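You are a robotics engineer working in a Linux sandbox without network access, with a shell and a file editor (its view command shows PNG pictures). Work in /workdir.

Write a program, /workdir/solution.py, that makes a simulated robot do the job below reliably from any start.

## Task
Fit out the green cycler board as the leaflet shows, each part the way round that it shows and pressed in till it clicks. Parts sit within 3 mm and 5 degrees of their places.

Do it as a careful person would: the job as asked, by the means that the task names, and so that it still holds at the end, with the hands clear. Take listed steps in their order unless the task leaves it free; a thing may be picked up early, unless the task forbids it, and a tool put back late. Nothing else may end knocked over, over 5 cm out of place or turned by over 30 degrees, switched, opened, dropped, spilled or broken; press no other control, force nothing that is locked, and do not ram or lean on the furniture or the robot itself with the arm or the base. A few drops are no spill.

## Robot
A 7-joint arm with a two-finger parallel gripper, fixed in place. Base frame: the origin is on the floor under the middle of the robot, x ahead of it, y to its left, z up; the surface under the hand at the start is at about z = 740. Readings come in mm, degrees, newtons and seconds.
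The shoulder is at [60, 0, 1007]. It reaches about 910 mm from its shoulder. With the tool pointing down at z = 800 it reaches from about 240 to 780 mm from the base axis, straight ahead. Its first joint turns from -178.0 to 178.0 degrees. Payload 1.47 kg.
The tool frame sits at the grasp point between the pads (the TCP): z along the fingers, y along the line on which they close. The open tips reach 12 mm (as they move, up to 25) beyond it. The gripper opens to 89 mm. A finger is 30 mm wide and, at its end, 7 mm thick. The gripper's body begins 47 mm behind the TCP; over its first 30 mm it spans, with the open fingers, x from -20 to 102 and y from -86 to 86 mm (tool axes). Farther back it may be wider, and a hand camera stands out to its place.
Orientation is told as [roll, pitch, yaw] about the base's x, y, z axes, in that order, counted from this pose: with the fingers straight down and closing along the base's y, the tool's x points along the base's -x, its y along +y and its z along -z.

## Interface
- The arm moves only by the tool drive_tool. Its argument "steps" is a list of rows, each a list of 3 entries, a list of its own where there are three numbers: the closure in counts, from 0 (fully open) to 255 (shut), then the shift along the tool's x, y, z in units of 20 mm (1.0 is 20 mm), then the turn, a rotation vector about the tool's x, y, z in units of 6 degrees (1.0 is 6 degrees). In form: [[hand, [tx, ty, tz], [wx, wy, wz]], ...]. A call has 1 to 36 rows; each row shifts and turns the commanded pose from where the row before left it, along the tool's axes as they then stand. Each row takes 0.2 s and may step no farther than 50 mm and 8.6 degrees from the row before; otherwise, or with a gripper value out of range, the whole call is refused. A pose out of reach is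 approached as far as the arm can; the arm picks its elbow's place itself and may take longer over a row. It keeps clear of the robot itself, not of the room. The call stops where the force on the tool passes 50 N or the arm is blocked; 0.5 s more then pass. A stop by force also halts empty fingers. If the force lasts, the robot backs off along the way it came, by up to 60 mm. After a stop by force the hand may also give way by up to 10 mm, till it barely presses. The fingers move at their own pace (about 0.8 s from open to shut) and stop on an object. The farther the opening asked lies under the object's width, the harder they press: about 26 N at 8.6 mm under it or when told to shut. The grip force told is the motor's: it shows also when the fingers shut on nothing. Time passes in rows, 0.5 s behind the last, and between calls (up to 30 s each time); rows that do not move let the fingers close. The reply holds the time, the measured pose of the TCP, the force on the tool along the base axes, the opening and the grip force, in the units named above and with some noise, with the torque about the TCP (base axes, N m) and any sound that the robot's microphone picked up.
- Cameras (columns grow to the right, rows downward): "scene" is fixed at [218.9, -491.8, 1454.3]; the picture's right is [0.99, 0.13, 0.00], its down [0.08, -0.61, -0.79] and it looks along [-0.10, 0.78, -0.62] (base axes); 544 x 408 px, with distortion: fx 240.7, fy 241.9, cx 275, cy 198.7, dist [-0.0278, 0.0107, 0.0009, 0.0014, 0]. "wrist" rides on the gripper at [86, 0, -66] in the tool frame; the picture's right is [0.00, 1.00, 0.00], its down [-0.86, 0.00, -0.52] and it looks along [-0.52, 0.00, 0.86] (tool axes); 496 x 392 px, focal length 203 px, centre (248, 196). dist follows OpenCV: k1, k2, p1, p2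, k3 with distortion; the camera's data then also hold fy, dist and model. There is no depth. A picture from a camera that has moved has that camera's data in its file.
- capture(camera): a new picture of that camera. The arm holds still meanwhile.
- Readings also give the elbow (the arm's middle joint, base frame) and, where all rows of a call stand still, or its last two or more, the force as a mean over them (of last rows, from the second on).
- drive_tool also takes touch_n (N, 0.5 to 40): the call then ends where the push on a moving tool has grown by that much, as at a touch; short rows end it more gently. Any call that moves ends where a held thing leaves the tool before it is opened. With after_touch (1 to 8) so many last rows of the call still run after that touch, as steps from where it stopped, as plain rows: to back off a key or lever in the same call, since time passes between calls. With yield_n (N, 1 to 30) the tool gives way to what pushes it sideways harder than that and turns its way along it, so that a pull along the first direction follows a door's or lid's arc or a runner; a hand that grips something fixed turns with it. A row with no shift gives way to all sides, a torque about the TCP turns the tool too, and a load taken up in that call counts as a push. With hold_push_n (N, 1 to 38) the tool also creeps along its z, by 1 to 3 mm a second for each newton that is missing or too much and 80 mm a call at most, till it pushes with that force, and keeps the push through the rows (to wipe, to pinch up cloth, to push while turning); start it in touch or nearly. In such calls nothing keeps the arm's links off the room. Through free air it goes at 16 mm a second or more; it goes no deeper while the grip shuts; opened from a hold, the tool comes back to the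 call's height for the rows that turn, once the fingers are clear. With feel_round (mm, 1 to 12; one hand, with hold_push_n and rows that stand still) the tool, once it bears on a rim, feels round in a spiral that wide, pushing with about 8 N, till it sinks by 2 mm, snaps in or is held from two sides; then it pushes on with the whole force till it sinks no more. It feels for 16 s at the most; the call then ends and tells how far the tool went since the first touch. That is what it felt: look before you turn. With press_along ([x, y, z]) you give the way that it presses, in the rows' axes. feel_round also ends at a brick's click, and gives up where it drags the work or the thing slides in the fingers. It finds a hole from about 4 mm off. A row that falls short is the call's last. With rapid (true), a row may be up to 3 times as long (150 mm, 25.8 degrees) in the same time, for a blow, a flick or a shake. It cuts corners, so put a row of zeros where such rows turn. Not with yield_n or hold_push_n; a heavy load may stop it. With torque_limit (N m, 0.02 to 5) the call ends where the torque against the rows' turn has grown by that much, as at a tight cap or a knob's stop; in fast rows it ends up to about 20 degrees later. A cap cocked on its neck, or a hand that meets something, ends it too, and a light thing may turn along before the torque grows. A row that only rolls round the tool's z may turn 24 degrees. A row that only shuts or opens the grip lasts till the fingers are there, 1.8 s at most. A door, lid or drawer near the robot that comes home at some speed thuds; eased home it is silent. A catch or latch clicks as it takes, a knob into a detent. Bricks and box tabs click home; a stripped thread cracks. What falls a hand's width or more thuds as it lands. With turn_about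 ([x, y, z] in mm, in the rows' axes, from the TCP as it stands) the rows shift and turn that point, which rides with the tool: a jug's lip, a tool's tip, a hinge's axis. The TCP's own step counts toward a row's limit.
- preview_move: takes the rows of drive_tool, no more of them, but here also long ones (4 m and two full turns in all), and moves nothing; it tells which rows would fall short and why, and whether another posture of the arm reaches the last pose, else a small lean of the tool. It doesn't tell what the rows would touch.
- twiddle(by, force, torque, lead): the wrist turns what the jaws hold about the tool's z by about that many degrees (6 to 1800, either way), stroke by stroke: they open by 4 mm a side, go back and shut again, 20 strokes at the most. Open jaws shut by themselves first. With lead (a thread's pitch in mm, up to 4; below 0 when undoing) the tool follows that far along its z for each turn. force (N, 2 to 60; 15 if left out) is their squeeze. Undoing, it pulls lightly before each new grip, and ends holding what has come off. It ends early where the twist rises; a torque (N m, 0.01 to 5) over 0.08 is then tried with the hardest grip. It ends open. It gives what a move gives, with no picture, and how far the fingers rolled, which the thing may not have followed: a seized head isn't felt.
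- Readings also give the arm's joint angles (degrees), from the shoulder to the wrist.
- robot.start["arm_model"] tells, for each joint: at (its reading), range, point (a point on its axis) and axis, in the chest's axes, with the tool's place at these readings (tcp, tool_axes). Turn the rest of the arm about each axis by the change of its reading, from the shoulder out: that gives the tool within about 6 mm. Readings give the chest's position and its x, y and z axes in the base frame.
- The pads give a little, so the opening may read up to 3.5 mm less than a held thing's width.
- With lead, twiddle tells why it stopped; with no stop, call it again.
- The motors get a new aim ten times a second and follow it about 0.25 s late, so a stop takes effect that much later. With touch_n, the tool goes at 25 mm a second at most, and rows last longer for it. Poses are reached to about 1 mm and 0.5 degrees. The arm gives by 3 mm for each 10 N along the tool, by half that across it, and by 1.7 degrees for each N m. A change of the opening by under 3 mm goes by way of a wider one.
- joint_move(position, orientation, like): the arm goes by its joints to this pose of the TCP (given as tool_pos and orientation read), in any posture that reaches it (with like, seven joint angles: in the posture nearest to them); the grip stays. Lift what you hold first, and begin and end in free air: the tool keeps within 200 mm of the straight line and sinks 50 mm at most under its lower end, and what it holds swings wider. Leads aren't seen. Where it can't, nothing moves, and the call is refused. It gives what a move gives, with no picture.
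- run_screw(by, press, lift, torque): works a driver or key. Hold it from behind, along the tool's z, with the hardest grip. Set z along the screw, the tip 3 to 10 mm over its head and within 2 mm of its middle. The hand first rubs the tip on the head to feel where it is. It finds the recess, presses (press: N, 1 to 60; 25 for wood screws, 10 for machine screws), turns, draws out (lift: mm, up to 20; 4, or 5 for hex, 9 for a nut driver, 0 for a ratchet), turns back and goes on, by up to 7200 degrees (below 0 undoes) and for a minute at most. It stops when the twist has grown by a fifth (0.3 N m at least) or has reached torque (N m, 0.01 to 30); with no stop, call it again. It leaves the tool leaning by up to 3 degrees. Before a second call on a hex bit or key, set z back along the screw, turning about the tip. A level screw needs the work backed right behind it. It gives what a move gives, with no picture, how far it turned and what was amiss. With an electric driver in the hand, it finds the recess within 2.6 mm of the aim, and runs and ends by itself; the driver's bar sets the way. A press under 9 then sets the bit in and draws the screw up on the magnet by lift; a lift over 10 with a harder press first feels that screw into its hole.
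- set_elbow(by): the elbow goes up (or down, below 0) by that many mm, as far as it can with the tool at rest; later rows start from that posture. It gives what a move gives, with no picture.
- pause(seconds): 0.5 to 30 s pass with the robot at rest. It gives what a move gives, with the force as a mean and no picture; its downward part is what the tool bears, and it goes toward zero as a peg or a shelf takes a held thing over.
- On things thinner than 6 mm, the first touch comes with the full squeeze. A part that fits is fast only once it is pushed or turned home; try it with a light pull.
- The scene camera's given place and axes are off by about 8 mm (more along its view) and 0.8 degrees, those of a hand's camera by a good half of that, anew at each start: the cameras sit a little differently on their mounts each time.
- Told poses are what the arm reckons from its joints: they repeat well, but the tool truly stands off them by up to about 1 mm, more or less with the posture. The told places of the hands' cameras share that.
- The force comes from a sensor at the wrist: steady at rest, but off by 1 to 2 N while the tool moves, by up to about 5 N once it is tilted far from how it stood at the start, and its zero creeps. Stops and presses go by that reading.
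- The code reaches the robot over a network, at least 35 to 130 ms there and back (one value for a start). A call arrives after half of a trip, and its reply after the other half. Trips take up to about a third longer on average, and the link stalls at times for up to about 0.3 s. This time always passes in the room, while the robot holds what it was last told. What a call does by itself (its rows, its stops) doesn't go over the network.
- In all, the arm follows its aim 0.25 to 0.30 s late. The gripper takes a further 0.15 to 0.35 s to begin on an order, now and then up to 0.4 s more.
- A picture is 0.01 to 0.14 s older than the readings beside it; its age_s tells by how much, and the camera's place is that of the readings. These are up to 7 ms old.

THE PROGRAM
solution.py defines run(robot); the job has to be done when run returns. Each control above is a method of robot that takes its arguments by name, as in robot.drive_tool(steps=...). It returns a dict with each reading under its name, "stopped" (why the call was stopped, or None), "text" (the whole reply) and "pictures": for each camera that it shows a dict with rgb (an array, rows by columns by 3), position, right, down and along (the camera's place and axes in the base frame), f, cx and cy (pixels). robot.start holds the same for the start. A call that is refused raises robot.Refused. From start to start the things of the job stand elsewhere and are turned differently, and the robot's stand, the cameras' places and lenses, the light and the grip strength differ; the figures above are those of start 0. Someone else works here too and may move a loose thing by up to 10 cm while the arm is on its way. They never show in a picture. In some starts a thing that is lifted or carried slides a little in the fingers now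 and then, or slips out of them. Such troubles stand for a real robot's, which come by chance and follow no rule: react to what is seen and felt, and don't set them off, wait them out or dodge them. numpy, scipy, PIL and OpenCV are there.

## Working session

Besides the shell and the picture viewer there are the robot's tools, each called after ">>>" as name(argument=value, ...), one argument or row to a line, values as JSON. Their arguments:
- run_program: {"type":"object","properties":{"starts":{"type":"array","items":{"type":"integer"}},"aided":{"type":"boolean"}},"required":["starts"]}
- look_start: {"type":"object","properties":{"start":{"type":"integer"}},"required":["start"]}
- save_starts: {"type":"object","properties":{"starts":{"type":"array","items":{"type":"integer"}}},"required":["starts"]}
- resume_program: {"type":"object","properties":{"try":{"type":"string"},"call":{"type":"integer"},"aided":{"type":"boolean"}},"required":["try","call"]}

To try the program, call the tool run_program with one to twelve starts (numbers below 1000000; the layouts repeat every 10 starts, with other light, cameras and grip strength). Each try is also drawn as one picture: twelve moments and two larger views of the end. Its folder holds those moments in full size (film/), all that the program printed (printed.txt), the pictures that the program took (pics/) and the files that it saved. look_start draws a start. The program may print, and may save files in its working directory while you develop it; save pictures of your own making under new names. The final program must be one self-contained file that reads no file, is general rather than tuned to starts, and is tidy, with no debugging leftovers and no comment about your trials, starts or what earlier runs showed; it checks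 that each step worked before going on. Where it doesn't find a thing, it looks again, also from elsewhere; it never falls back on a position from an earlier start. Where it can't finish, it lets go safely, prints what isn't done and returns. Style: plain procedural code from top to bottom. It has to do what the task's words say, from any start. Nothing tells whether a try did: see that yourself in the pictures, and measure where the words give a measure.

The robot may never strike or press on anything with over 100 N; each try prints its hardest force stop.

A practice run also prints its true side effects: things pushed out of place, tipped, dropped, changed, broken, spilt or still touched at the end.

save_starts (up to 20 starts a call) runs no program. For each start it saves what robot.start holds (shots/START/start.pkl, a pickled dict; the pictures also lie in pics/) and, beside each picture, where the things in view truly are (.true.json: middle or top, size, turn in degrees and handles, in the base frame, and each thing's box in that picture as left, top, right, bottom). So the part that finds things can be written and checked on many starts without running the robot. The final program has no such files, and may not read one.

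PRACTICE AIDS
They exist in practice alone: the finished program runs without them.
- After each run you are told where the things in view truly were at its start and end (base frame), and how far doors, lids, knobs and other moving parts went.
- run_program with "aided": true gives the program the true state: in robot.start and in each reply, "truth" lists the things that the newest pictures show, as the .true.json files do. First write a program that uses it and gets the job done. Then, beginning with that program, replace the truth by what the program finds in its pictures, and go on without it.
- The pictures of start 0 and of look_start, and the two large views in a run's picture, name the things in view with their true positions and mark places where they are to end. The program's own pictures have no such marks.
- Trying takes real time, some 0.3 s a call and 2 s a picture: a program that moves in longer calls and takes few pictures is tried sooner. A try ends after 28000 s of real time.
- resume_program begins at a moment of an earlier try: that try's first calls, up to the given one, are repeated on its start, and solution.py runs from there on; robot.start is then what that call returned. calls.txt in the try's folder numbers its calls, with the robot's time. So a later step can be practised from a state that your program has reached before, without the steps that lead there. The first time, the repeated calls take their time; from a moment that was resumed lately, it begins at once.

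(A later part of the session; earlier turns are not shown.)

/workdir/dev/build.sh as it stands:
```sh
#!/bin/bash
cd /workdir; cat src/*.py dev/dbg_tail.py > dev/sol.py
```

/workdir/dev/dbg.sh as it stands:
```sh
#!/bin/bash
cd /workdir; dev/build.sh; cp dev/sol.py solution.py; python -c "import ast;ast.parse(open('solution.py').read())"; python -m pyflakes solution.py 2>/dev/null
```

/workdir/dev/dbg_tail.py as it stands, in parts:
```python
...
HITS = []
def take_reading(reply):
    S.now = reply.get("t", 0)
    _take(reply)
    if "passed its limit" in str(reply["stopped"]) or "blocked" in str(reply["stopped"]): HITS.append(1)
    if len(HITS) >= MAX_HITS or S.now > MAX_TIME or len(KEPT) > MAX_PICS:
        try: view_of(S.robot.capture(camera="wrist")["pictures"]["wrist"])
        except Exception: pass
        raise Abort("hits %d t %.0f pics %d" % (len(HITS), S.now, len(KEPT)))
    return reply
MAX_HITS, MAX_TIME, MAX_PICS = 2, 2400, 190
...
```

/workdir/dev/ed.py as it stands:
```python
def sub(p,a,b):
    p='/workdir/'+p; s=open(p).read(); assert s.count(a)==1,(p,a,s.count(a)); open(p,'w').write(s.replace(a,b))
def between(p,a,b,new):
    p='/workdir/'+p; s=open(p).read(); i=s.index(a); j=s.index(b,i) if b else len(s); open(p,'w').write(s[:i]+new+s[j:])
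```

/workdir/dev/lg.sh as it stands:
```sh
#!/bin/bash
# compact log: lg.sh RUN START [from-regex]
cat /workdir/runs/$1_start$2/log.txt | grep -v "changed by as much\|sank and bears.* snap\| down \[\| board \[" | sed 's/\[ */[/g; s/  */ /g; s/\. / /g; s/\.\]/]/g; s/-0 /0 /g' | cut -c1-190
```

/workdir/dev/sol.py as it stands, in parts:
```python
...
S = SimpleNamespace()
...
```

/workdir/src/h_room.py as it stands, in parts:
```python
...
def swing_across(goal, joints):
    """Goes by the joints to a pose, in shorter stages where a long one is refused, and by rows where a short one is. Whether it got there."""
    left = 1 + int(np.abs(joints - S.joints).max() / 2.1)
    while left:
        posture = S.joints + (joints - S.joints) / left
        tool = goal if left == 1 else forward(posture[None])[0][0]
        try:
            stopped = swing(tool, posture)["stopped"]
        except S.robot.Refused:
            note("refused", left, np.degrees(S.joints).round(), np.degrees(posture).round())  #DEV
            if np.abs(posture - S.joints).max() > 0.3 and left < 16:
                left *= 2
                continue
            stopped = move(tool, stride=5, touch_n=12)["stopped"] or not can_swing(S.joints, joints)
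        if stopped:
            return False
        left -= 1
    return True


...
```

>>> run_program(
  starts=[52,55,56,57,58],
)

```text
start 52: the program ran to its end; ended at 1243 s after 865 calls; force stops 0; side effects: none; picture: runs/035_start52/film.png
truly, at the start (base frame, mm): blue relay middle [430.0, 118.0, 758.0], turned -175.0 degrees; red fuse middle [216.0, 311.0, 744.0], turned -93.0 degrees; terminal block middle [514.0, 40.0, 753.0], turned 15.0 degrees; grey relay middle [299.0, 251.0, 758.0], turned -131.0 degrees; yellow fuse middle [169.0, 339.0, 744.0], turned -37.0 degrees; terminal block middle [484.0, 70.0, 753.0], turned -7.0 degrees; grey relay middle [337.0, 362.0, 758.0], turned 130.0 degrees; blue fuse middle [387.0, 584.0, 744.0], turned 129.0 degrees; terminal block middle [718.0, -35.0, 753.0], turned -82.0 degrees; blue relay middle [153.0, 479.0, 758.0], turned 89.0 degrees; green fuse middle [122.0, 413.0, 744.0], turned 142.0 degrees; terminal block middle [382.0, 225.0, 753.0], turned 136.0 degrees; converter module middle [699.0, 144.0, 760.0], turned -45.0 degrees; display module middle [606.0, 147.0, 752.0], turned 52.0 degrees; red knob middle [533.0, 175.0, 764.0], turned -107.0 degrees; white knob middle [499.0, 276.0, 764.0], turned -49.0 degrees
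truly, at the end (base frame, mm): blue relay middle [436.0, 391.0, 776.0], turned -45.0 degrees; red fuse middle [399.0, 353.0, 774.0], turned 135.0 degrees; terminal block middle [366.0, 320.0, 771.0], turned -46.0 degrees; grey relay middle [472.0, 355.0, 776.0], turned -45.0 degrees; yellow fuse middle [434.0, 318.0, 774.0], turned 135.0 degrees; terminal block middle [472.0, 214.0, 771.0], turned -45.0 degrees; grey relay middle [507.0, 321.0, 776.0], turned -46.0 degrees; blue fuse middle [470.0, 283.0, 774.0], turned 135.0 degrees; terminal block middle [401.0, 285.0, 771.0], turned -45.0 degrees; blue relay middle [542.0, 285.0, 776.0], turned -45.0 degrees; green fuse middle [505.0, 247.0, 774.0], turned 135.0 degrees; terminal block middle [436.0, 250.0, 771.0], turned -45.0 degrees; converter module middle [600.0, 230.0, 768.0], turned -45.0 degrees; display module middle [563.0, 192.0, 769.0], turned -45.0 degrees; red knob middle [512.0, 177.0, 772.0], turned 111.0 degrees; white knob middle [547.0, 141.0, 772.0], turned -60.0 degrees

start 55: the program ran to its end; ended at 1381 s after 861 calls; force stops 0; side effects: none; picture: runs/035_start55/film.png
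truly, at the start (base frame, mm): blue relay middle [328.0, 582.0, 758.0], turned 107.0 degrees; red fuse middle [439.0, 599.0, 744.0], turned 153.0 degrees; terminal block middle [482.0, 106.0, 751.0], turned -133.0 degrees; grey relay middle [332.0, 246.0, 758.0], turned 126.0 degrees; yellow fuse middle [442.0, 518.0, 744.0], turned 81.0 degrees; terminal block middle [843.0, 6.0, 753.0], turned 29.0 degrees; grey relay middle [172.0, 414.0, 758.0], turned -1.0 degrees; blue fuse middle [180.0, 346.0, 744.0], turned -37.0 degrees; terminal block middle [758.0, -77.0, 753.0], turned -114.0 degrees; blue relay middle [319.0, 452.0, 766.0], turned 135.0 degrees; green fuse middle [507.0, 624.0, 744.0], turned 151.0 degrees; terminal block middle [644.0, -101.0, 753.0], turned 86.0 degrees; converter module middle [643.0, 91.0, 753.0], turned -139.0 degrees; display module middle [550.0, 58.0, 750.0], turned 132.0 degrees; red knob middle [694.0, 148.0, 748.0], turned 129.0 degrees; white knob middle [528.0, 7.0, 748.0], turned -159.0 degrees
truly, at the end (base frame, mm): blue relay middle [472.0, 356.0, 776.0], turned -45.0 degrees; red fuse middle [434.0, 318.0, 774.0], turned 135.0 degrees; terminal block middle [507.0, 179.0, 771.0], turned -45.0 degrees; grey relay middle [542.0, 285.0, 776.0], turned -45.0 degrees; yellow fuse middle [470.0, 283.0, 774.0], turned 135.0 degrees; terminal block middle [401.0, 285.0, 771.0], turned -45.0 degrees; grey relay middle [507.0, 320.0, 776.0], turned -45.0 degrees; blue fuse middle [505.0, 247.0, 774.0], turned 135.0 degrees; terminal block middle [436.0, 250.0, 771.0], turned -44.0 degrees; blue relay middle [577.0, 250.0, 776.0], turned -44.0 degrees; green fuse middle [540.0, 212.0, 774.0], turned 135.0 degrees;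 terminal block middle [472.0, 214.0, 771.0], turned -44.0 degrees; converter module middle [636.0, 194.0, 768.0], turned -45.0 degrees; display module middle [598.0, 157.0, 768.0], turned -45.0 degrees; red knob middle [547.0, 141.0, 772.0], turned 2.0 degrees; white knob middle [583.0, 106.0, 772.0], turned 130.0 degrees

start 56: the program ran to its end; ended at 1180 s after 781 calls; force stops 0; side effects: none; picture: runs/035_start56/film.png
truly, at the start (base frame, mm): blue relay middle [373.0, 524.0, 758.0], turned -137.0 degrees; red fuse middle [165.0, 308.0, 744.0], turned -67.0 degrees; terminal block middle [728.0, -177.0, 753.0], turned 47.0 degrees; grey relay middle [450.0, 490.0, 758.0], turned -34.0 degrees; yellow fuse middle [181.0, 363.0, 744.0], turned -111.0 degrees; terminal block middle [549.0, -28.0, 753.0], turned 34.0 degrees; grey relay middle [368.0, 145.0, 753.0], turned -161.0 degrees; blue fuse middle [245.0, 221.0, 744.0], turned 69.0 degrees; terminal block middle [465.0, 65.0, 753.0], turned -113.0 degrees; blue relay middle [324.0, 499.0, 758.0], turned 18.0 degrees; green fuse middle [332.0, 157.0, 744.0], turned 161.0 degrees; terminal block middle [717.0, 91.0, 753.0], turned -122.0 degrees; converter module middle [835.0, -52.0, 753.0], turned -133.0 degrees; display module middle [716.0, -40.0, 760.0], turned -45.0 degrees; red knob middle [875.0, -6.0, 748.0], turned 16.0 degrees; white knob middle [449.0, 12.0, 748.0], turned -39.0 degrees
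truly, at the end (base frame, mm): blue relay middle [578.0, 179.0, 776.0], turned -45.0 degrees; red fuse middle [434.0, 248.0, 774.0], turned 135.0 degrees; terminal block middle [507.0, 108.0, 771.0], turned -45.0 degrees; grey relay middle [507.0, 249.0, 776.0], turned -45.0 degrees; yellow fuse middle [470.0, 212.0, 774.0], turned 135.0 degrees; terminal block middle [436.0, 179.0, 771.0], turned -45.0 degrees; grey relay middle [543.0, 214.0, 776.0], turned -44.0 degrees; blue fuse middle [505.0, 177.0, 774.0], turned -45.0 degrees; terminal block middle [401.0, 214.0, 771.0], turned -45.0 degrees; blue relay middle [472.0, 285.0, 776.0], turned -45.0 degrees; green fuse middle [540.0, 141.0, 774.0], turned 135.0 degrees; terminal block middle [472.0, 144.0, 771.0], turned -45.0 degrees; converter module middle [636.0, 124.0, 768.0], turned -45.0 degrees; display module middle [598.0, 86.0, 769.0], turned -45.0 degrees; red knob middle [547.0, 71.0, 772.0], turned -149.0 degrees; white knob middle [583.0, 35.0, 772.0], turned -28.0 degrees

start 57: the program ran to its end; ended at 2401 s after 6207 calls; force stops 0; side effects: none; picture: runs/035_start57/film.png
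truly, at the start (base frame, mm): blue relay middle [359.0, 387.0, 756.0], turned 44.0 degrees; red fuse middle [68.0, 385.0, 744.0], turned -43.0 degrees; terminal block middle [591.0, 113.0, 755.0], turned 134.0 degrees; grey relay middle [110.0, 354.0, 758.0], turned -42.0 degrees; yellow fuse middle [271.0, 215.0, 744.0], turned -33.0 degrees; terminal block middle [359.0, 152.0, 751.0], turned -94.0 degrees; grey relay middle [461.0, 608.0, 758.0], turned 143.0 degrees; blue fuse middle [310.0, 244.0, 747.0], turned 34.0 degrees; terminal block middle [757.0, 123.0, 753.0], turned -135.0 degrees; blue relay middle [128.0, 459.0, 758.0], turned 147.0 degrees; green fuse middle [137.0, 319.0, 744.0], turned 52.0 degrees; terminal block middle [462.0, -13.0, 753.0], turned 28.0 degrees; converter module middle [443.0, 64.0, 750.0], turned -21.0 degrees; display module middle [800.0, 148.0, 750.0], turned -26.0 degrees; red knob middle [528.0, -13.0, 765.0], turned -144.0 degrees; white knob middle [761.0, 49.0, 765.0], turned 160.0 degrees
truly, at the end (base frame, mm): blue relay middle [507.0, 250.0, 776.0], turned -46.0 degrees; red fuse middle [68.0, 385.0, 744.0], turned -43.0 degrees; terminal block middle [591.0, 113.0, 755.0], turned 134.0 degrees; grey relay middle [436.0, 321.0, 776.0], turned -45.0 degrees; yellow fuse middle [271.0, 215.0, 744.0], turned -33.0 degrees; terminal block middle [359.0, 152.0, 751.0], turned -94.0 degrees; grey relay middle [472.0, 285.0, 776.0], turned -45.0 degrees; blue fuse middle [310.0, 244.0, 747.0], turned 34.0 degrees; terminal block middle [757.0, 123.0, 753.0], turned -135.0 degrees; blue relay middle [401.0, 356.0, 776.0], turned -45.0 degrees; green fuse middle [137.0, 319.0, 744.0], turned 52.0 degrees; terminal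 block middle [462.0, -13.0, 753.0], turned 28.0 degrees; converter module middle [443.0, 64.0, 750.0], turned -21.0 degrees; display module middle [800.0, 148.0, 750.0], turned -26.0 degrees; red knob middle [528.0, -13.0, 765.0], turned -144.0 degrees; white knob middle [761.0, 49.0, 765.0], turned 160.0 degrees
ABORT hits 0 t 2401 pics 41

start 58: the program ran to its end; ended at 1138 s after 781 calls; force stops 0; side effects: none; picture: runs/035_start58/film.png
truly, at the start (base frame, mm): blue relay middle [412.0, 619.0, 758.0], turned 93.0 degrees; red fuse middle [330.0, 271.0, 744.0], turned 174.0 degrees; terminal block middle [894.0, 145.0, 753.0], turned 88.0 degrees; grey relay middle [414.0, 445.0, 758.0], turned -131.0 degrees; yellow fuse middle [353.0, 219.0, 744.0], turned -52.0 degrees; terminal block middle [565.0, -48.0, 753.0], turned 59.0 degrees; grey relay middle [370.0, 400.0, 758.0], turned -125.0 degrees; blue fuse middle [190.0, 328.0, 744.0], turned 48.0 degrees; terminal block middle [780.0, 24.0, 753.0], turned -126.0 degrees; blue relay middle [194.0, 507.0, 758.0], turned 18.0 degrees; green fuse middle [96.0, 504.0, 744.0], turned -138.0 degrees; terminal block middle [624.0, -104.0, 753.0], turned 86.0 degrees; converter module middle [519.0, 86.0, 750.0], turned -139.0 degrees; display module middle [777.0, 152.0, 755.0], turned 31.0 degrees; red knob middle [650.0, 220.0, 764.0], turned 112.0 degrees; white knob middle [450.0, 66.0, 748.0], turned 81.0 degrees
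truly, at the end (base frame, mm): blue relay middle [542.0, 285.0, 776.0], turned -45.0 degrees; red fuse middle [399.0, 353.0, 774.0], turned 135.0 degrees; terminal block middle [472.0, 214.0, 771.0], turned -46.0 degrees; grey relay middle [471.0, 356.0, 776.0], turned -44.0 degrees; yellow fuse middle [434.0, 318.0, 774.0], turned 135.0 degrees; terminal block middle [401.0, 285.0, 771.0], turned -45.0 degrees; grey relay middle [507.0, 321.0, 776.0], turned -44.0 degrees; blue fuse middle [470.0, 283.0, 774.0], turned 135.0 degrees; terminal block middle [366.0, 320.0, 771.0], turned -45.0 degrees; blue relay middle [436.0, 391.0, 776.0], turned -45.0 degrees; green fuse middle [505.0, 247.0, 774.0], turned 135.0 degrees; terminal block middle [436.0, 250.0, 771.0], turned -45.0 degrees; converter module middle [600.0, 230.0, 768.0], turned -45.0 degrees; display module middle [563.0, 193.0, 768.0], turned -45.0 degrees; red knob middle [512.0, 177.0, 772.0], turned -121.0 degrees; white knob middle [547.0, 141.0, 772.0], turned -110.0 degrees
```

```bash
cd /workdir; dev/lg.sh 035 57 | awk 'NR>1' | head -70 | cut -c1-170; dev/lg.sh 035 57 | wc -l; dev/lg.sh 035 57 | tail -4;  for s in 52 55 56 58; do echo "## $s"; dev/lg.sh 035 $s | grep -v "track\|refit\|in hand\|touch\|felt\|standing\|====\|plan\|pushed\|shut\|snap" | cut -c1-120 | awk '/hang/{h++; if(h%5)next} {print}' | head -30; done
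```

```text
 125 #20 ==== step 0 blue relay
 125 #20 plan blue relay 0.6 seat [-391 -75 10] t1 y-168 tilt 1.0 0.0 [37 37] carry 0.3 press 0.6
 159 #21 track [0 0.1 -0.3 0.5] c1.04 e0.61
 159 #21 refit blue relay 5 [-391 -75 10] t1 y-168 c0.96 e0.68 lead 0.40
 182 #22 in hand [-0.4 0.7 -0.2] c0.97 e0.73 [-3.4 0.3 4 ] c0.90 e0.53 [-0.2 0.7 -0.5] c0.94 e0.79 0.5 1 
 190 #22 touch [0.4 -0.3 8.6 -0.3 0.1 -0.3] [0.2 -0.4 -0.3] 0
 193 #22 felt [0.5 -0.6 -0.3 0.2 0 0.3] [0.7 0 -0.1] 1
 198 #23 standing [-0.1 -0.1 0.1 0 ] c1.12 e0.73
 198 #23 ==== step 1 grey relay
 198 #23 plan grey relay 0.8 seat [-331 -161 10] t1 y3 tilt 1.0 0.0 [37 37] carry 0.5 press 0.8
 208 #24 track [0.1 -0.1 -0.3 0.3] c1.21 e0.76
 208 #24 refit grey relay 5 [-330 -161 10] t1 y3 c1.08 e0.69 lead 0.23
 225 #25 in hand [0.2 -0.1 0.1] c0.82 e0.44 [-4 0 4] c0.97 e0.48 [-0.6 -0.2 1.4] c0.83 e0.70 0.2 0 
 229 #25 touch [-0.2 0.2 6.5 -0.1 0.1 0.2] [-0.3 0.2 -0.3] 0
 232 #25 felt [-0.2 -0.3 -0.1 0.4 0.2 0.2] [0.2 0.5 -0.1] 1
 237 #26 standing [0.1 0 0.4 0 ] c0.80 e0.79
 237 #26 ==== step 2 grey relay
 237 #26 plan grey relay 10.9 rest [-261 266 11] t1 y-173 tilt 41.0 40.0 [46 37] carry 1.0 press 5.1
 246 #26 way 0 207 [-2 0 2 0 -1 0 0]
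 249 #27 track [0.1 0 -0.2 0.2] c0.96 e0.65
 249 #27 refit grey relay 4 [-260 266 10] t1 y-173 c1.00 e0.67 lead 0.29
 261 #27 shut 28.4 26.7 [-0.7 0.7 0.3]
 270 #28 in hand [0 0 0] c-0.01 e0.15 [-3.8 -0.3 4 ] c-0.06 e0.53 [-4.4 -0.2 4.4] c-0.06 e0.58 0.5 0 
 278 #29 track [0 -0.5 0.8 0.6] c-0.19 e0.34
 286 #30 refit grey relay 1 [-276 25 22] t6 y178 c1.06 e0.58 lead 0.06
 293 #31 refit grey relay 2 [-271 28 27] t1 y177 c0.78 e0.62 lead 0.30
 293 #31 plan grey relay 0.6 seat [-271 28 27] t1 y177 tilt 1.0 0.0 [37 37] carry 0.3 press 0.6
 298 #32 track [0 -0.1 -0.2 0.7] c0.73 e0.65
 316 #33 in hand [-0.1 -0.1 -0.1] c0.69 e0.44 [-3.9 0.2 4 ] c0.70 e0.53 [-1.6 -0.1 0.9] c0.71 e0.70 0.1 0 
 323 #33 touch [0.5 -0.2 5.1 0 0 -0.1] [0.6 0.2 -1.1] 0
 327 #33 felt [0.5 -0.4 -0.8 0.1 0.3 0.1] [0.4 0.5 -0.4] 1
 332 #34 standing [0.1 -0.1 -0.3 0 ] c0.78 e0.78
 332 #34 ==== step 3 blue relay
 332 #34 plan blue relay 4.1 seat [-183 38 11] t51 y89 tilt 21.0 30.0 [37 37] carry 0.7 press 1.8
 337 #35 track [0.1 -0.1 -0.2 0.4] c0.53 e0.68
 337 #35 refit blue relay 5 [-184 38 11] t53 y89 c0.79 e0.60 lead 0.18
 353 #36 in hand [0 0 0] c1.32 e0.54 [-3.6 0 3.9] c1.23 e0.47 [-1.5 0 1.8] c1.29 e0.67 0.1 0 
 361 #36 touch [0.4 -0.1 7.6 0 -0.3 -0.2] [0.2 -0.4 -0.3] 0
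 364 #36 felt [0.6 0.6 -0.2 -0.8 0 -0.2] [-0.1 -0.8 0.5] 1
 369 #37 standing [0.2 0.1 1.4 0 ] c1.24 e0.67
 369 #37 ==== step 4 red fuse
 381 #38 refit red fuse 5 [-381 -164 4] t90 y-178 c0.72 e0.62 lead 0.11
 390 #39 refit red fuse 5 [-381 -164 4] t91 y-177 c0.82 e0.64 lead 0.13
 390 #39 plan red fuse 8.6 seat [-381 -164 4] t91 y-177 tilt 61.0 30.0 [39 39] carry 2.0 press 5.4
 394 #39 refused 1 [78 -10 12 145 4 45 37] [103 -12 13 162 -92 52 146]
 396 #39 refused 1 [88 -12 15 154 -44 48 91] [103 -12 13 162 -92 52 146]
 398 #39 refused 1 [92 -12 17 158 -68 50 118] [103 -12 13 162 -92 52 146]
 398 #39 refused 2 [92 -12 17 158 -68 50 118] [98 -12 15 160 -80 51 132]
 399 #39 refused 1 [92 -13 19 160 -75 49 126] [103 -12 13 162 -92 52 146]
 399 #39 refused 2 [92 -13 19 160 -75 49 126] [98 -13 16 161 -84 50 136]
 400 #39 refused 1 [92 -13 19 160 -75 49 126] [103 -12 13 162 -92 52 146]
 400 #39 refused 2 [92 -13 19 160 -75 49 126] [98 -13 16 161 -84 50 136]
 401 #39 refused 1 [92 -13 19 160 -75 49 126] [103 -12 13 162 -92 52 146]
 401 #39 refused 2 [92 -13 19 160 -75 49 126] [98 -13 16 161 -84 50 136]
 402 #39 refused 1 [92 -13 19 160 -75 49 126] [103 -12 13 162 -92 52 146]
 402 #39 refused 2 [92 -13 19 160 -75 49 126] [98 -13 16 161 -84 50 136]
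 403 #39 refused 1 [92 -13 19 160 -75 49 126] [103 -12 13 162 -92 52 146]
 403 #39 refused 2 [92 -13 19 160 -75 49 126] [98 -13 16 161 -84 50 136]
 404 #39 refused 1 [92 -13 19 160 -75 49 126] [103 -12 13 162 -92 52 146]
 404 #39 refused 2 [92 -13 19 160 -75 49 126] [98 -13 16 161 -84 50 136]
 405 #39 refused 1 [92 -13 19 160 -75 49 126] [103 -12 13 162 -92 52 146]
 405 #39 refused 2 [92 -13 19 160 -75 49 126] [98 -13 16 161 -84 50 136]
 406 #39 refused 1 [92 -13 19 160 -75 49 126] [103 -12 13 162 -92 52 146]
 406 #39 refused 2 [92 -13 19 160 -75 49 126] [98 -13 16 161 -84 50 136]
 407 #39 refused 1 [92 -13 19 160 -75 49 126] [103 -12 13 162 -92 52 146]
 407 #39 refused 2 [92 -13 19 160 -75 49 126] [98 -13 16 161 -84 50 136]
 408 #39 refused 1 [92 -13 19 160 -75 49 126] [103 -12 13 162 -92 52 146]
 408 #39 refused 2 [92 -13 19 160 -75 49 126] [98 -13 16 161 -84 50 136]
 409 #39 refused 1 [92 -13 19 160 -75 49 126] [103 -12 13 162 -92 52 146]
 409 #39 refused 2 [92 -13 19 160 -75 49 126] [98 -13 16 161 -84 50 136]
4021
2400 #39 refused 1 [92 -13 19 160 -75 49 126] [103 -12 13 162 -92 52 146]
2400 #39 refused 2 [92 -13 19 160 -75 49 126] [98 -13 16 161 -84 50 136]
2401 #40 ABORT hits 0 t 2401 pics 41
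2401 #40 end; cpu 81 fitted 4
## 52
 120 #20 stock 17 34 [-2.1 0.3 10.2 -0.3 0.3 -0.1]
1174 #105 pressed on [1.2 0.3 0.6 -0.1 -0.2 0.4] [-11 -4.3 23.8] 16 15
1242 #112 checked 17 17
1243 #112 end; cpu 155 fitted 17
## 55
 128 #20 stock 16 27 [-0.4 1.3 -0.6 -0.1 0 -0.2]
 301 #30 lifted [0 0 -0] 27.4 [0.4 0.6 -3.5]
 354 #30 hang [0.3 0.2 -4.2] 26.6
 406 #30 hang [0.4 0.5 -4.1] 26.6
 459 #30 hang [0.3 0.6 -3.2] 26.6
 659 #44 refused 1 [39 4 3 144 63 2 114] [41 -24 50 173 29 -2 10]
 661 #44 refused 1 [40 -10 25 159 44 0 64] [41 -24 50 173 29 -2 10]
 662 #44 refused 1 [41 -17 37 166 37 -1 36] [41 -24 50 173 29 -2 10]
 663 #44 refused 1 [41 -20 42 170 28 -1 27] [41 -24 50 173 29 -2 10]
 667 #44 way 0 100 [44 4 -71 -7 -110 14 78]
1379 #111 checked 17 17
1381 #111 end; cpu 114 fitted 17
## 56
 122 #20 stock 17 29 [2 2.6 8.1 0.3 -0.4 -0.3]
 402 #38 way 0 145 [-19 0 19 0 1 0 -1]
 803 #67 way 44 226 [-5 0 5 0 0 0 0]
 851 #71 > stopped in row 10: it sank and bears again, or is held from two sides None [0.1 0.3 0 ] 36.0
 897 #73 way 74 0 high [2 0 -2 0 1 0 -1]
1178 #99 checked 17 17
1180 #99 end; cpu 107 fitted 17
## 58
 122 #20 stock 17 36 [-4.2 1.1 -0.5 -0.2 0 0.1]
1137 #97 checked 17 17
1138 #97 end; cpu 100 fitted 17
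```

```bash
cd /workdir; cat > /tmp/e.py <<'E'
import sys; sys.path.insert(0,'dev')
from ed import *
sub('src/h_room.py','''    left = 1 + int(np.abs(joints - S.joints).max() / 2.1)
''','''    left, refusals = 1 + int(np.abs(joints - S.joints).max() / 2.1), 0
''')
sub('src/h_room.py','''            if np.abs(posture - S.joints).max() > 0.3 and left < 16:
                left *= 2
''','''            refusals += 1
            if refusals < 5 and np.abs(posture - S.joints).max() > 0.3:
                left *= 2
''')
sub('dev/dbg_tail.py','''    if len(HITS) >= MAX_HITS or''','''    S.calls = getattr(S, "calls", 0) + 1
    if S.calls > 1800 or len(HITS) >= MAX_HITS or''')
E
python /tmp/e.py; dev/dbg.sh
```

```text
(no output)
```

>>> run_program(
  starts=[60,63,64,67,69],
)

```text
start 60: the program ran to its end; ended at 1198 s after 799 calls; force stops 0; side effects: none; picture: runs/036_start60/film.png
truly, at the start (base frame, mm): blue relay middle [356.0, 183.0, 758.0], turned -150.0 degrees; terminal block middle [413.0, 34.0, 753.0], turned -2.0 degrees; grey relay middle [234.0, 299.0, 758.0], turned 116.0 degrees; yellow fuse middle [429.0, 125.0, 747.0], turned -2.0 degrees; terminal block middle [702.0, 127.0, 751.0], turned -126.0 degrees; grey relay middle [269.0, 182.0, 758.0], turned 54.0 degrees; terminal block middle [772.0, 214.0, 753.0], turned 15.0 degrees; blue relay middle [363.0, 563.0, 758.0], turned 97.0 degrees; green fuse middle [78.0, 477.0, 744.0], turned -49.0 degrees; terminal block middle [259.0, 251.0, 753.0], turned 84.0 degrees; converter module middle [623.0, 112.0, 760.0], turned -48.0 degrees; display module middle [371.0, 89.0, 750.0], turned 111.0 degrees; red knob middle [387.0, 237.0, 764.0], turned 146.0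 degrees; white knob middle [399.0, 321.0, 764.0], turned -23.0 degrees; heat sink middle [541.0, 136.0, 751.0], turned 46.0 degrees; module holder middle [593.0, 28.0, 752.0], turned -48.0 degrees
truly, at the end (base frame, mm): blue relay middle [365.0, 391.0, 776.0], turned -45.0 degrees; red fuse middle [328.0, 354.0, 774.0], turned -45.0 degrees; terminal block middle [330.0, 285.0, 771.0], turned -44.0 degrees; grey relay middle [436.0, 320.0, 776.0], turned -45.0 degrees; yellow fuse middle [363.0, 319.0, 774.0], turned 135.0 degrees; terminal block middle [401.0, 214.0, 771.0], turned -44.0 degrees; grey relay middle [401.0, 356.0, 776.0], turned -45.0 degrees; blue fuse middle [399.0, 283.0, 774.0], turned 135.0 degrees; terminal block middle [366.0, 250.0, 771.0], turned -45.0 degrees; blue relay middle [472.0, 285.0, 776.0], turned -44.0 degrees; green fuse middle [434.0, 247.0, 774.0], turned 135.0 degrees; terminal block middle [295.0, 320.0, 771.0], turned -45.0 degrees; converter module middle [530.0, 230.0, 768.0], turned -45.0 degrees; display module middle [492.0, 192.0, 769.0], turned -45.0 degrees; red knob middle [441.0, 177.0, 772.0], turned 17.0 degrees; white knob middle [477.0, 141.0, 772.0], turned -72.0 degrees

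start 63: the program ran to its end; ended at 1106 s after 737 calls; force stops 0; side effects: none; picture: runs/036_start63/film.png
truly, at the start (base frame, mm): blue relay middle [375.0, 102.0, 758.0], turned 56.0 degrees; red fuse middle [491.0, 11.0, 744.0], turned 126.0 degrees; terminal block middle [812.0, -152.0, 753.0], turned -60.0 degrees; grey relay middle [455.0, 446.0, 758.0], turned -4.0 degrees; yellow fuse middle [324.0, 128.0, 744.0], turned 139.0 degrees; terminal block middle [531.0, -34.0, 753.0], turned -20.0 degrees; grey relay middle [221.0, 229.0, 758.0], turned 134.0 degrees; blue fuse middle [386.0, 206.0, 747.0], turned -24.0 degrees; terminal block middle [598.0, -133.0, 753.0], turned 30.0 degrees; blue relay middle [263.0, 190.0, 758.0], turned -151.0 degrees; green fuse middle [431.0, 56.0, 744.0], turned 109.0 degrees; terminal block middle [728.0, 40.0, 748.0], turned -127.0 degrees; converter module middle [769.0, 3.0, 760.0], turned -45.0 degrees; display module middle [916.0, 63.0, 750.0], turned 143.0 degrees; red knob middle [568.0, -73.0, 748.0], turned -167.0 degrees; white knob middle [631.0, -172.0, 748.0], turned 58.0 degrees
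truly, at the end (base frame, mm): blue relay middle [507.0, 250.0, 776.0], turned -45.0 degrees; red fuse middle [469.0, 212.0, 774.0], turned 135.0 degrees; terminal block middle [507.0, 108.0, 771.0], turned -45.0 degrees; grey relay middle [578.0, 179.0, 776.0], turned -45.0 degrees; yellow fuse middle [505.0, 177.0, 774.0], turned 135.0 degrees; terminal block middle [436.0, 179.0, 771.0], turned -45.0 degrees; grey relay middle [542.0, 214.0, 776.0], turned -45.0 degrees; blue fuse middle [540.0, 141.0, 774.0], turned 135.0 degrees; terminal block middle [472.0, 144.0, 771.0], turned -45.0 degrees; blue relay middle [613.0, 144.0, 776.0], turned -45.0 degrees; green fuse middle [576.0, 106.0, 774.0], turned 135.0 degrees; terminal block middle [542.0, 73.0, 771.0], turned -45.0 degrees; converter module middle [671.0, 88.0, 768.0], turned -45.0 degrees; display module middle [634.0, 51.0, 768.0], turned -45.0 degrees; red knob middle [583.0, 35.0, 772.0], turned -61.0 degrees; white knob middle [618.0, 0.0, 772.0], turned -124.0 degrees

start 64: the program ran to its end; ended at 1315 s after 904 calls; force stops 0; side effects: none; picture: runs/036_start64/film.png
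truly, at the start (base frame, mm): blue relay middle [84.0, 486.0, 758.0], turned -132.0 degrees; red fuse middle [421.0, 104.0, 744.0], turned 123.0 degrees; terminal block middle [463.0, 68.0, 753.0], turned -94.0 degrees; grey relay middle [226.0, 564.0, 758.0], turned 173.0 degrees; yellow fuse middle [267.0, 286.0, 744.0], turned -83.0 degrees; terminal block middle [586.0, 112.0, 753.0], turned -159.0 degrees; grey relay middle [314.0, 210.0, 758.0], turned 41.0 degrees; blue fuse middle [256.0, 215.0, 744.0], turned -149.0 degrees; terminal block middle [620.0, 145.0, 751.0], turned 153.0 degrees; blue relay middle [378.0, 612.0, 758.0], turned -142.0 degrees; green fuse middle [303.0, 336.0, 746.0], turned -135.0 degrees; terminal block middle [364.0, 157.0, 753.0], turned -20.0 degrees; converter module middle [810.0, 195.0, 750.0], turned 42.0 degrees; display module middle [634.0, -117.0, 749.0], turned 50.0 degrees; red knob middle [597.0, 65.0, 765.0], turned -120.0 degrees; white knob middle [469.0, 238.0, 764.0], turned -113.0 degrees
truly, at the end (base frame, mm): blue relay middle [401.0, 355.0, 776.0], turned -45.0 degrees; red fuse middle [363.0, 318.0, 774.0], turned 135.0 degrees; terminal block middle [330.0, 285.0, 771.0], turned -45.0 degrees; grey relay middle [436.0, 320.0, 776.0], turned -45.0 degrees; yellow fuse middle [399.0, 283.0, 774.0], turned 135.0 degrees; terminal block middle [401.0, 214.0, 771.0], turned -45.0 degrees; grey relay middle [472.0, 285.0, 776.0], turned -45.0 degrees; blue fuse middle [434.0, 247.0, 774.0], turned 135.0 degrees; terminal block middle [436.0, 179.0, 771.0], turned -45.0 degrees; blue relay middle [506.0, 250.0, 776.0], turned -45.0 degrees; green fuse middle [470.0, 212.0, 774.0], turned 135.0 degrees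; terminal block middle [366.0, 250.0, 771.0], turned -45.0 degrees; converter module middle [565.0, 194.0, 768.0], turned -45.0 degrees; display module middle [527.0, 156.0, 769.0], turned -45.0 degrees; red knob middle [477.0, 141.0, 772.0], turned -81.0 degrees; white knob middle [512.0, 106.0, 772.0], turned -43.0 degrees

start 67: the program ran to its end; ended at 2198 s after 1466 calls; force stops 0; side effects: none; picture: runs/036_start67/film.png
truly, at the start (base frame, mm): blue relay middle [359.0, 387.0, 756.0], turned 44.0 degrees; red fuse middle [68.0, 385.0, 744.0], turned -43.0 degrees; terminal block middle [591.0, 113.0, 755.0], turned 134.0 degrees; grey relay middle [110.0, 354.0, 758.0], turned -42.0 degrees; yellow fuse middle [271.0, 215.0, 744.0], turned -33.0 degrees; terminal block middle [359.0, 152.0, 751.0], turned -94.0 degrees; grey relay middle [461.0, 608.0, 758.0], turned 143.0 degrees; blue fuse middle [310.0, 244.0, 747.0], turned 34.0 degrees; terminal block middle [757.0, 123.0, 753.0], turned -135.0 degrees; blue relay middle [128.0, 459.0, 758.0], turned 147.0 degrees; green fuse middle [137.0, 319.0, 744.0], turned 52.0 degrees; terminal block middle [462.0, -13.0, 753.0], turned 28.0 degrees; converter module middle [443.0, 64.0, 750.0], turned -21.0 degrees; display module middle [800.0, 148.0, 750.0], turned -26.0 degrees; red knob middle [528.0, -13.0, 765.0], turned -144.0 degrees; white knob middle [761.0, 49.0, 765.0], turned 160.0 degrees
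truly, at the end (base frame, mm): blue relay middle [507.0, 250.0, 776.0], turned -45.0 degrees; red fuse middle [364.0, 318.0, 774.0], turned 135.0 degrees; terminal block middle [401.0, 214.0, 771.0], turned -45.0 degrees; grey relay middle [436.0, 320.0, 776.0], turned -45.0 degrees; yellow fuse middle [399.0, 283.0, 774.0], turned -45.0 degrees; terminal block middle [436.0, 179.0, 771.0], turned -45.0 degrees; grey relay middle [472.0, 285.0, 776.0], turned -45.0 degrees; blue fuse middle [434.0, 247.0, 774.0], turned 135.0 degrees; terminal block middle [330.0, 285.0, 771.0], turned -45.0 degrees; blue relay middle [401.0, 356.0, 776.0], turned -45.0 degrees; green fuse middle [470.0, 212.0, 774.0], turned 135.0 degrees; terminal block middle [366.0, 250.0, 771.0], turned -45.0 degrees; converter module middle [565.0, 194.0, 768.0], turned -45.0 degrees; display module middle [527.0, 157.0, 769.0], turned -45.0 degrees; red knob middle [477.0, 141.0, 772.0], turned 108.0 degrees; white knob middle [512.0, 106.0, 772.0], turned -1.0 degrees
ABORT hits 0 t 2197 pics 192

start 69: the program ran to its end; ended at 1238 s after 826 calls; force stops 0; side effects: none; picture: runs/036_start69/film.png
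truly, at the start (base frame, mm): blue relay middle [375.0, 136.0, 753.0], turned 117.0 degrees; red fuse middle [336.0, 367.0, 745.0], turned 44.0 degrees; terminal block middle [616.0, -147.0, 753.0], turned 27.0 degrees; grey relay middle [294.0, 614.0, 758.0], turned 84.0 degrees; yellow fuse middle [254.0, 248.0, 744.0], turned 147.0 degrees; terminal block middle [307.0, 194.0, 753.0], turned -69.0 degrees; grey relay middle [214.0, 558.0, 758.0], turned -24.0 degrees; blue fuse middle [134.0, 323.0, 744.0], turned 15.0 degrees; terminal block middle [658.0, -108.0, 748.0], turned 27.0 degrees; blue relay middle [100.0, 446.0, 755.0], turned 132.0 degrees; green fuse middle [429.0, 563.0, 744.0], turned -156.0 degrees; terminal block middle [821.0, 171.0, 753.0], turned 32.0 degrees; converter module middle [442.0, 105.0, 754.0], turned -115.0 degrees; display module middle [517.0, 59.0, 754.0], turned -175.0 degrees; red knob middle [499.0, 138.0, 764.0], turned 42.0 degrees; white knob middle [577.0, 91.0, 750.0], turned 56.0 degrees
truly, at the end (base frame, mm): blue relay middle [507.0, 250.0, 776.0], turned -46.0 degrees; red fuse middle [364.0, 318.0, 774.0], turned 135.0 degrees; terminal block middle [366.0, 250.0, 771.0], turned -45.0 degrees; grey relay middle [472.0, 285.0, 776.0], turned -45.0 degrees; yellow fuse middle [399.0, 283.0, 774.0], turned 135.0 degrees; terminal block middle [330.0, 285.0, 771.0], turned -45.0 degrees; grey relay middle [436.0, 320.0, 776.0], turned -46.0 degrees; blue fuse middle [434.0, 247.0, 774.0], turned 135.0 degrees; terminal block middle [436.0, 179.0, 771.0], turned -45.0 degrees; blue relay middle [401.0, 356.0, 776.0], turned -46.0 degrees; green fuse middle [470.0, 212.0, 774.0], turned 135.0 degrees;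 terminal block middle [401.0, 214.0, 771.0], turned -45.0 degrees; converter module middle [565.0, 194.0, 768.0], turned -45.0 degrees; display module middle [528.0, 157.0, 768.0], turned -45.0 degrees; red knob middle [477.0, 141.0, 772.0], turned -50.0 degrees; white knob middle [512.0, 106.0, 772.0], turned 30.0 degrees
```

```bash
cd /workdir; cat > dev/odd.sh <<'E'
#!/bin/bash
# the unusual lines of a run's logs
for d in /workdir/runs/$1_start${2:-*}; do s=${d##*start}; echo "## $s"; /workdir/dev/lg.sh $1 $s | grep -v " track \| refit \|in hand.*[0-9] *$\| touch \| felt \|standing\|====\| plan \|pushed\|shut\|None snap\|set down\| way \|refused\|lifted\|sank and\| stock 17" | cut -c1-130 | awk '/hang/{h++; if(h%5)next} {print}' | head -${3:-30}; done
E
chmod +x dev/odd.sh; dev/odd.sh 036
```

```text
## 60
 265 #28 in hand [0 -0.5 0 ] c0.27 e0.19 [5.5 0.1 4.1] c0.36 e0.46 [0.6 -0.1 11.5] c0.47 e0.53 6.7 0 slid
 862 #69 > the held thing left the tool None [0.3 0.3 0.9] 0.0
 866 #69 lost terminal block [314 -33 92] t91 y-44
1197 #99 checked 17 17
1198 #99 end; cpu 119 fitted 17
## 63
1105 #90 checked 17 17
1106 #90 end; cpu 109 fitted 17
## 64
 237 #27 lost grey relay [-83 -120 10] t1 y86
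1027 #90 in hand [0 0.1 0 ] c0.90 e0.06 [-0.1 0.3 3.9] c1.12 e0.30 [-0.8 0.3 4.9] c1.12 e0.35 2.5 0 slid
1314 #116 checked 17 17
1315 #116 end; cpu 133 fitted 17
## 67
 127 #20 stock 16 35 [-1.6 -0.9 -1.4 0.1 0.2 -0.1]
 542 #57 pressed on [0.1 0.1 0.1 0 -0.5 -0.2] [-10.4 -6.2 23.3] 4 3
 725 #70 > the held thing left the tool thud [1.9 -0.1 -0.1] 0.0
 730 #70 lost yellow fuse [-214 126 125] t73 y-8
 843 #75 caught [False, False]
1039 #89 > the held thing left the tool None [0.3 0.2 0 ] 0.0
1044 #89 lost blue fuse [-191 -42 78] t85 y-6
1590 #134 lost heat sink [331 -36 34] t90 y-120
1823 #156 in hand [-0.1 0.1 -0.2] c-1.25 e0.41 [-1.5 0 4 ] c0.62 e0.26 [-8 0.2 6.4] c2.13 e0.22 1.9 31 far
2006 #171 > the held thing left the tool None [0.2 0.3 -0.2] 0.0
2010 #171 lost white knob [247 40 90] t1 y12
2196 #190 checked 17 17
2197 #191 ABORT hits 0 t 2197 pics 192
2197 #191 end; cpu 215 fitted 17
## 69
1237 #101 checked 17 17
1238 #101 end; cpu 120 fitted 17
```

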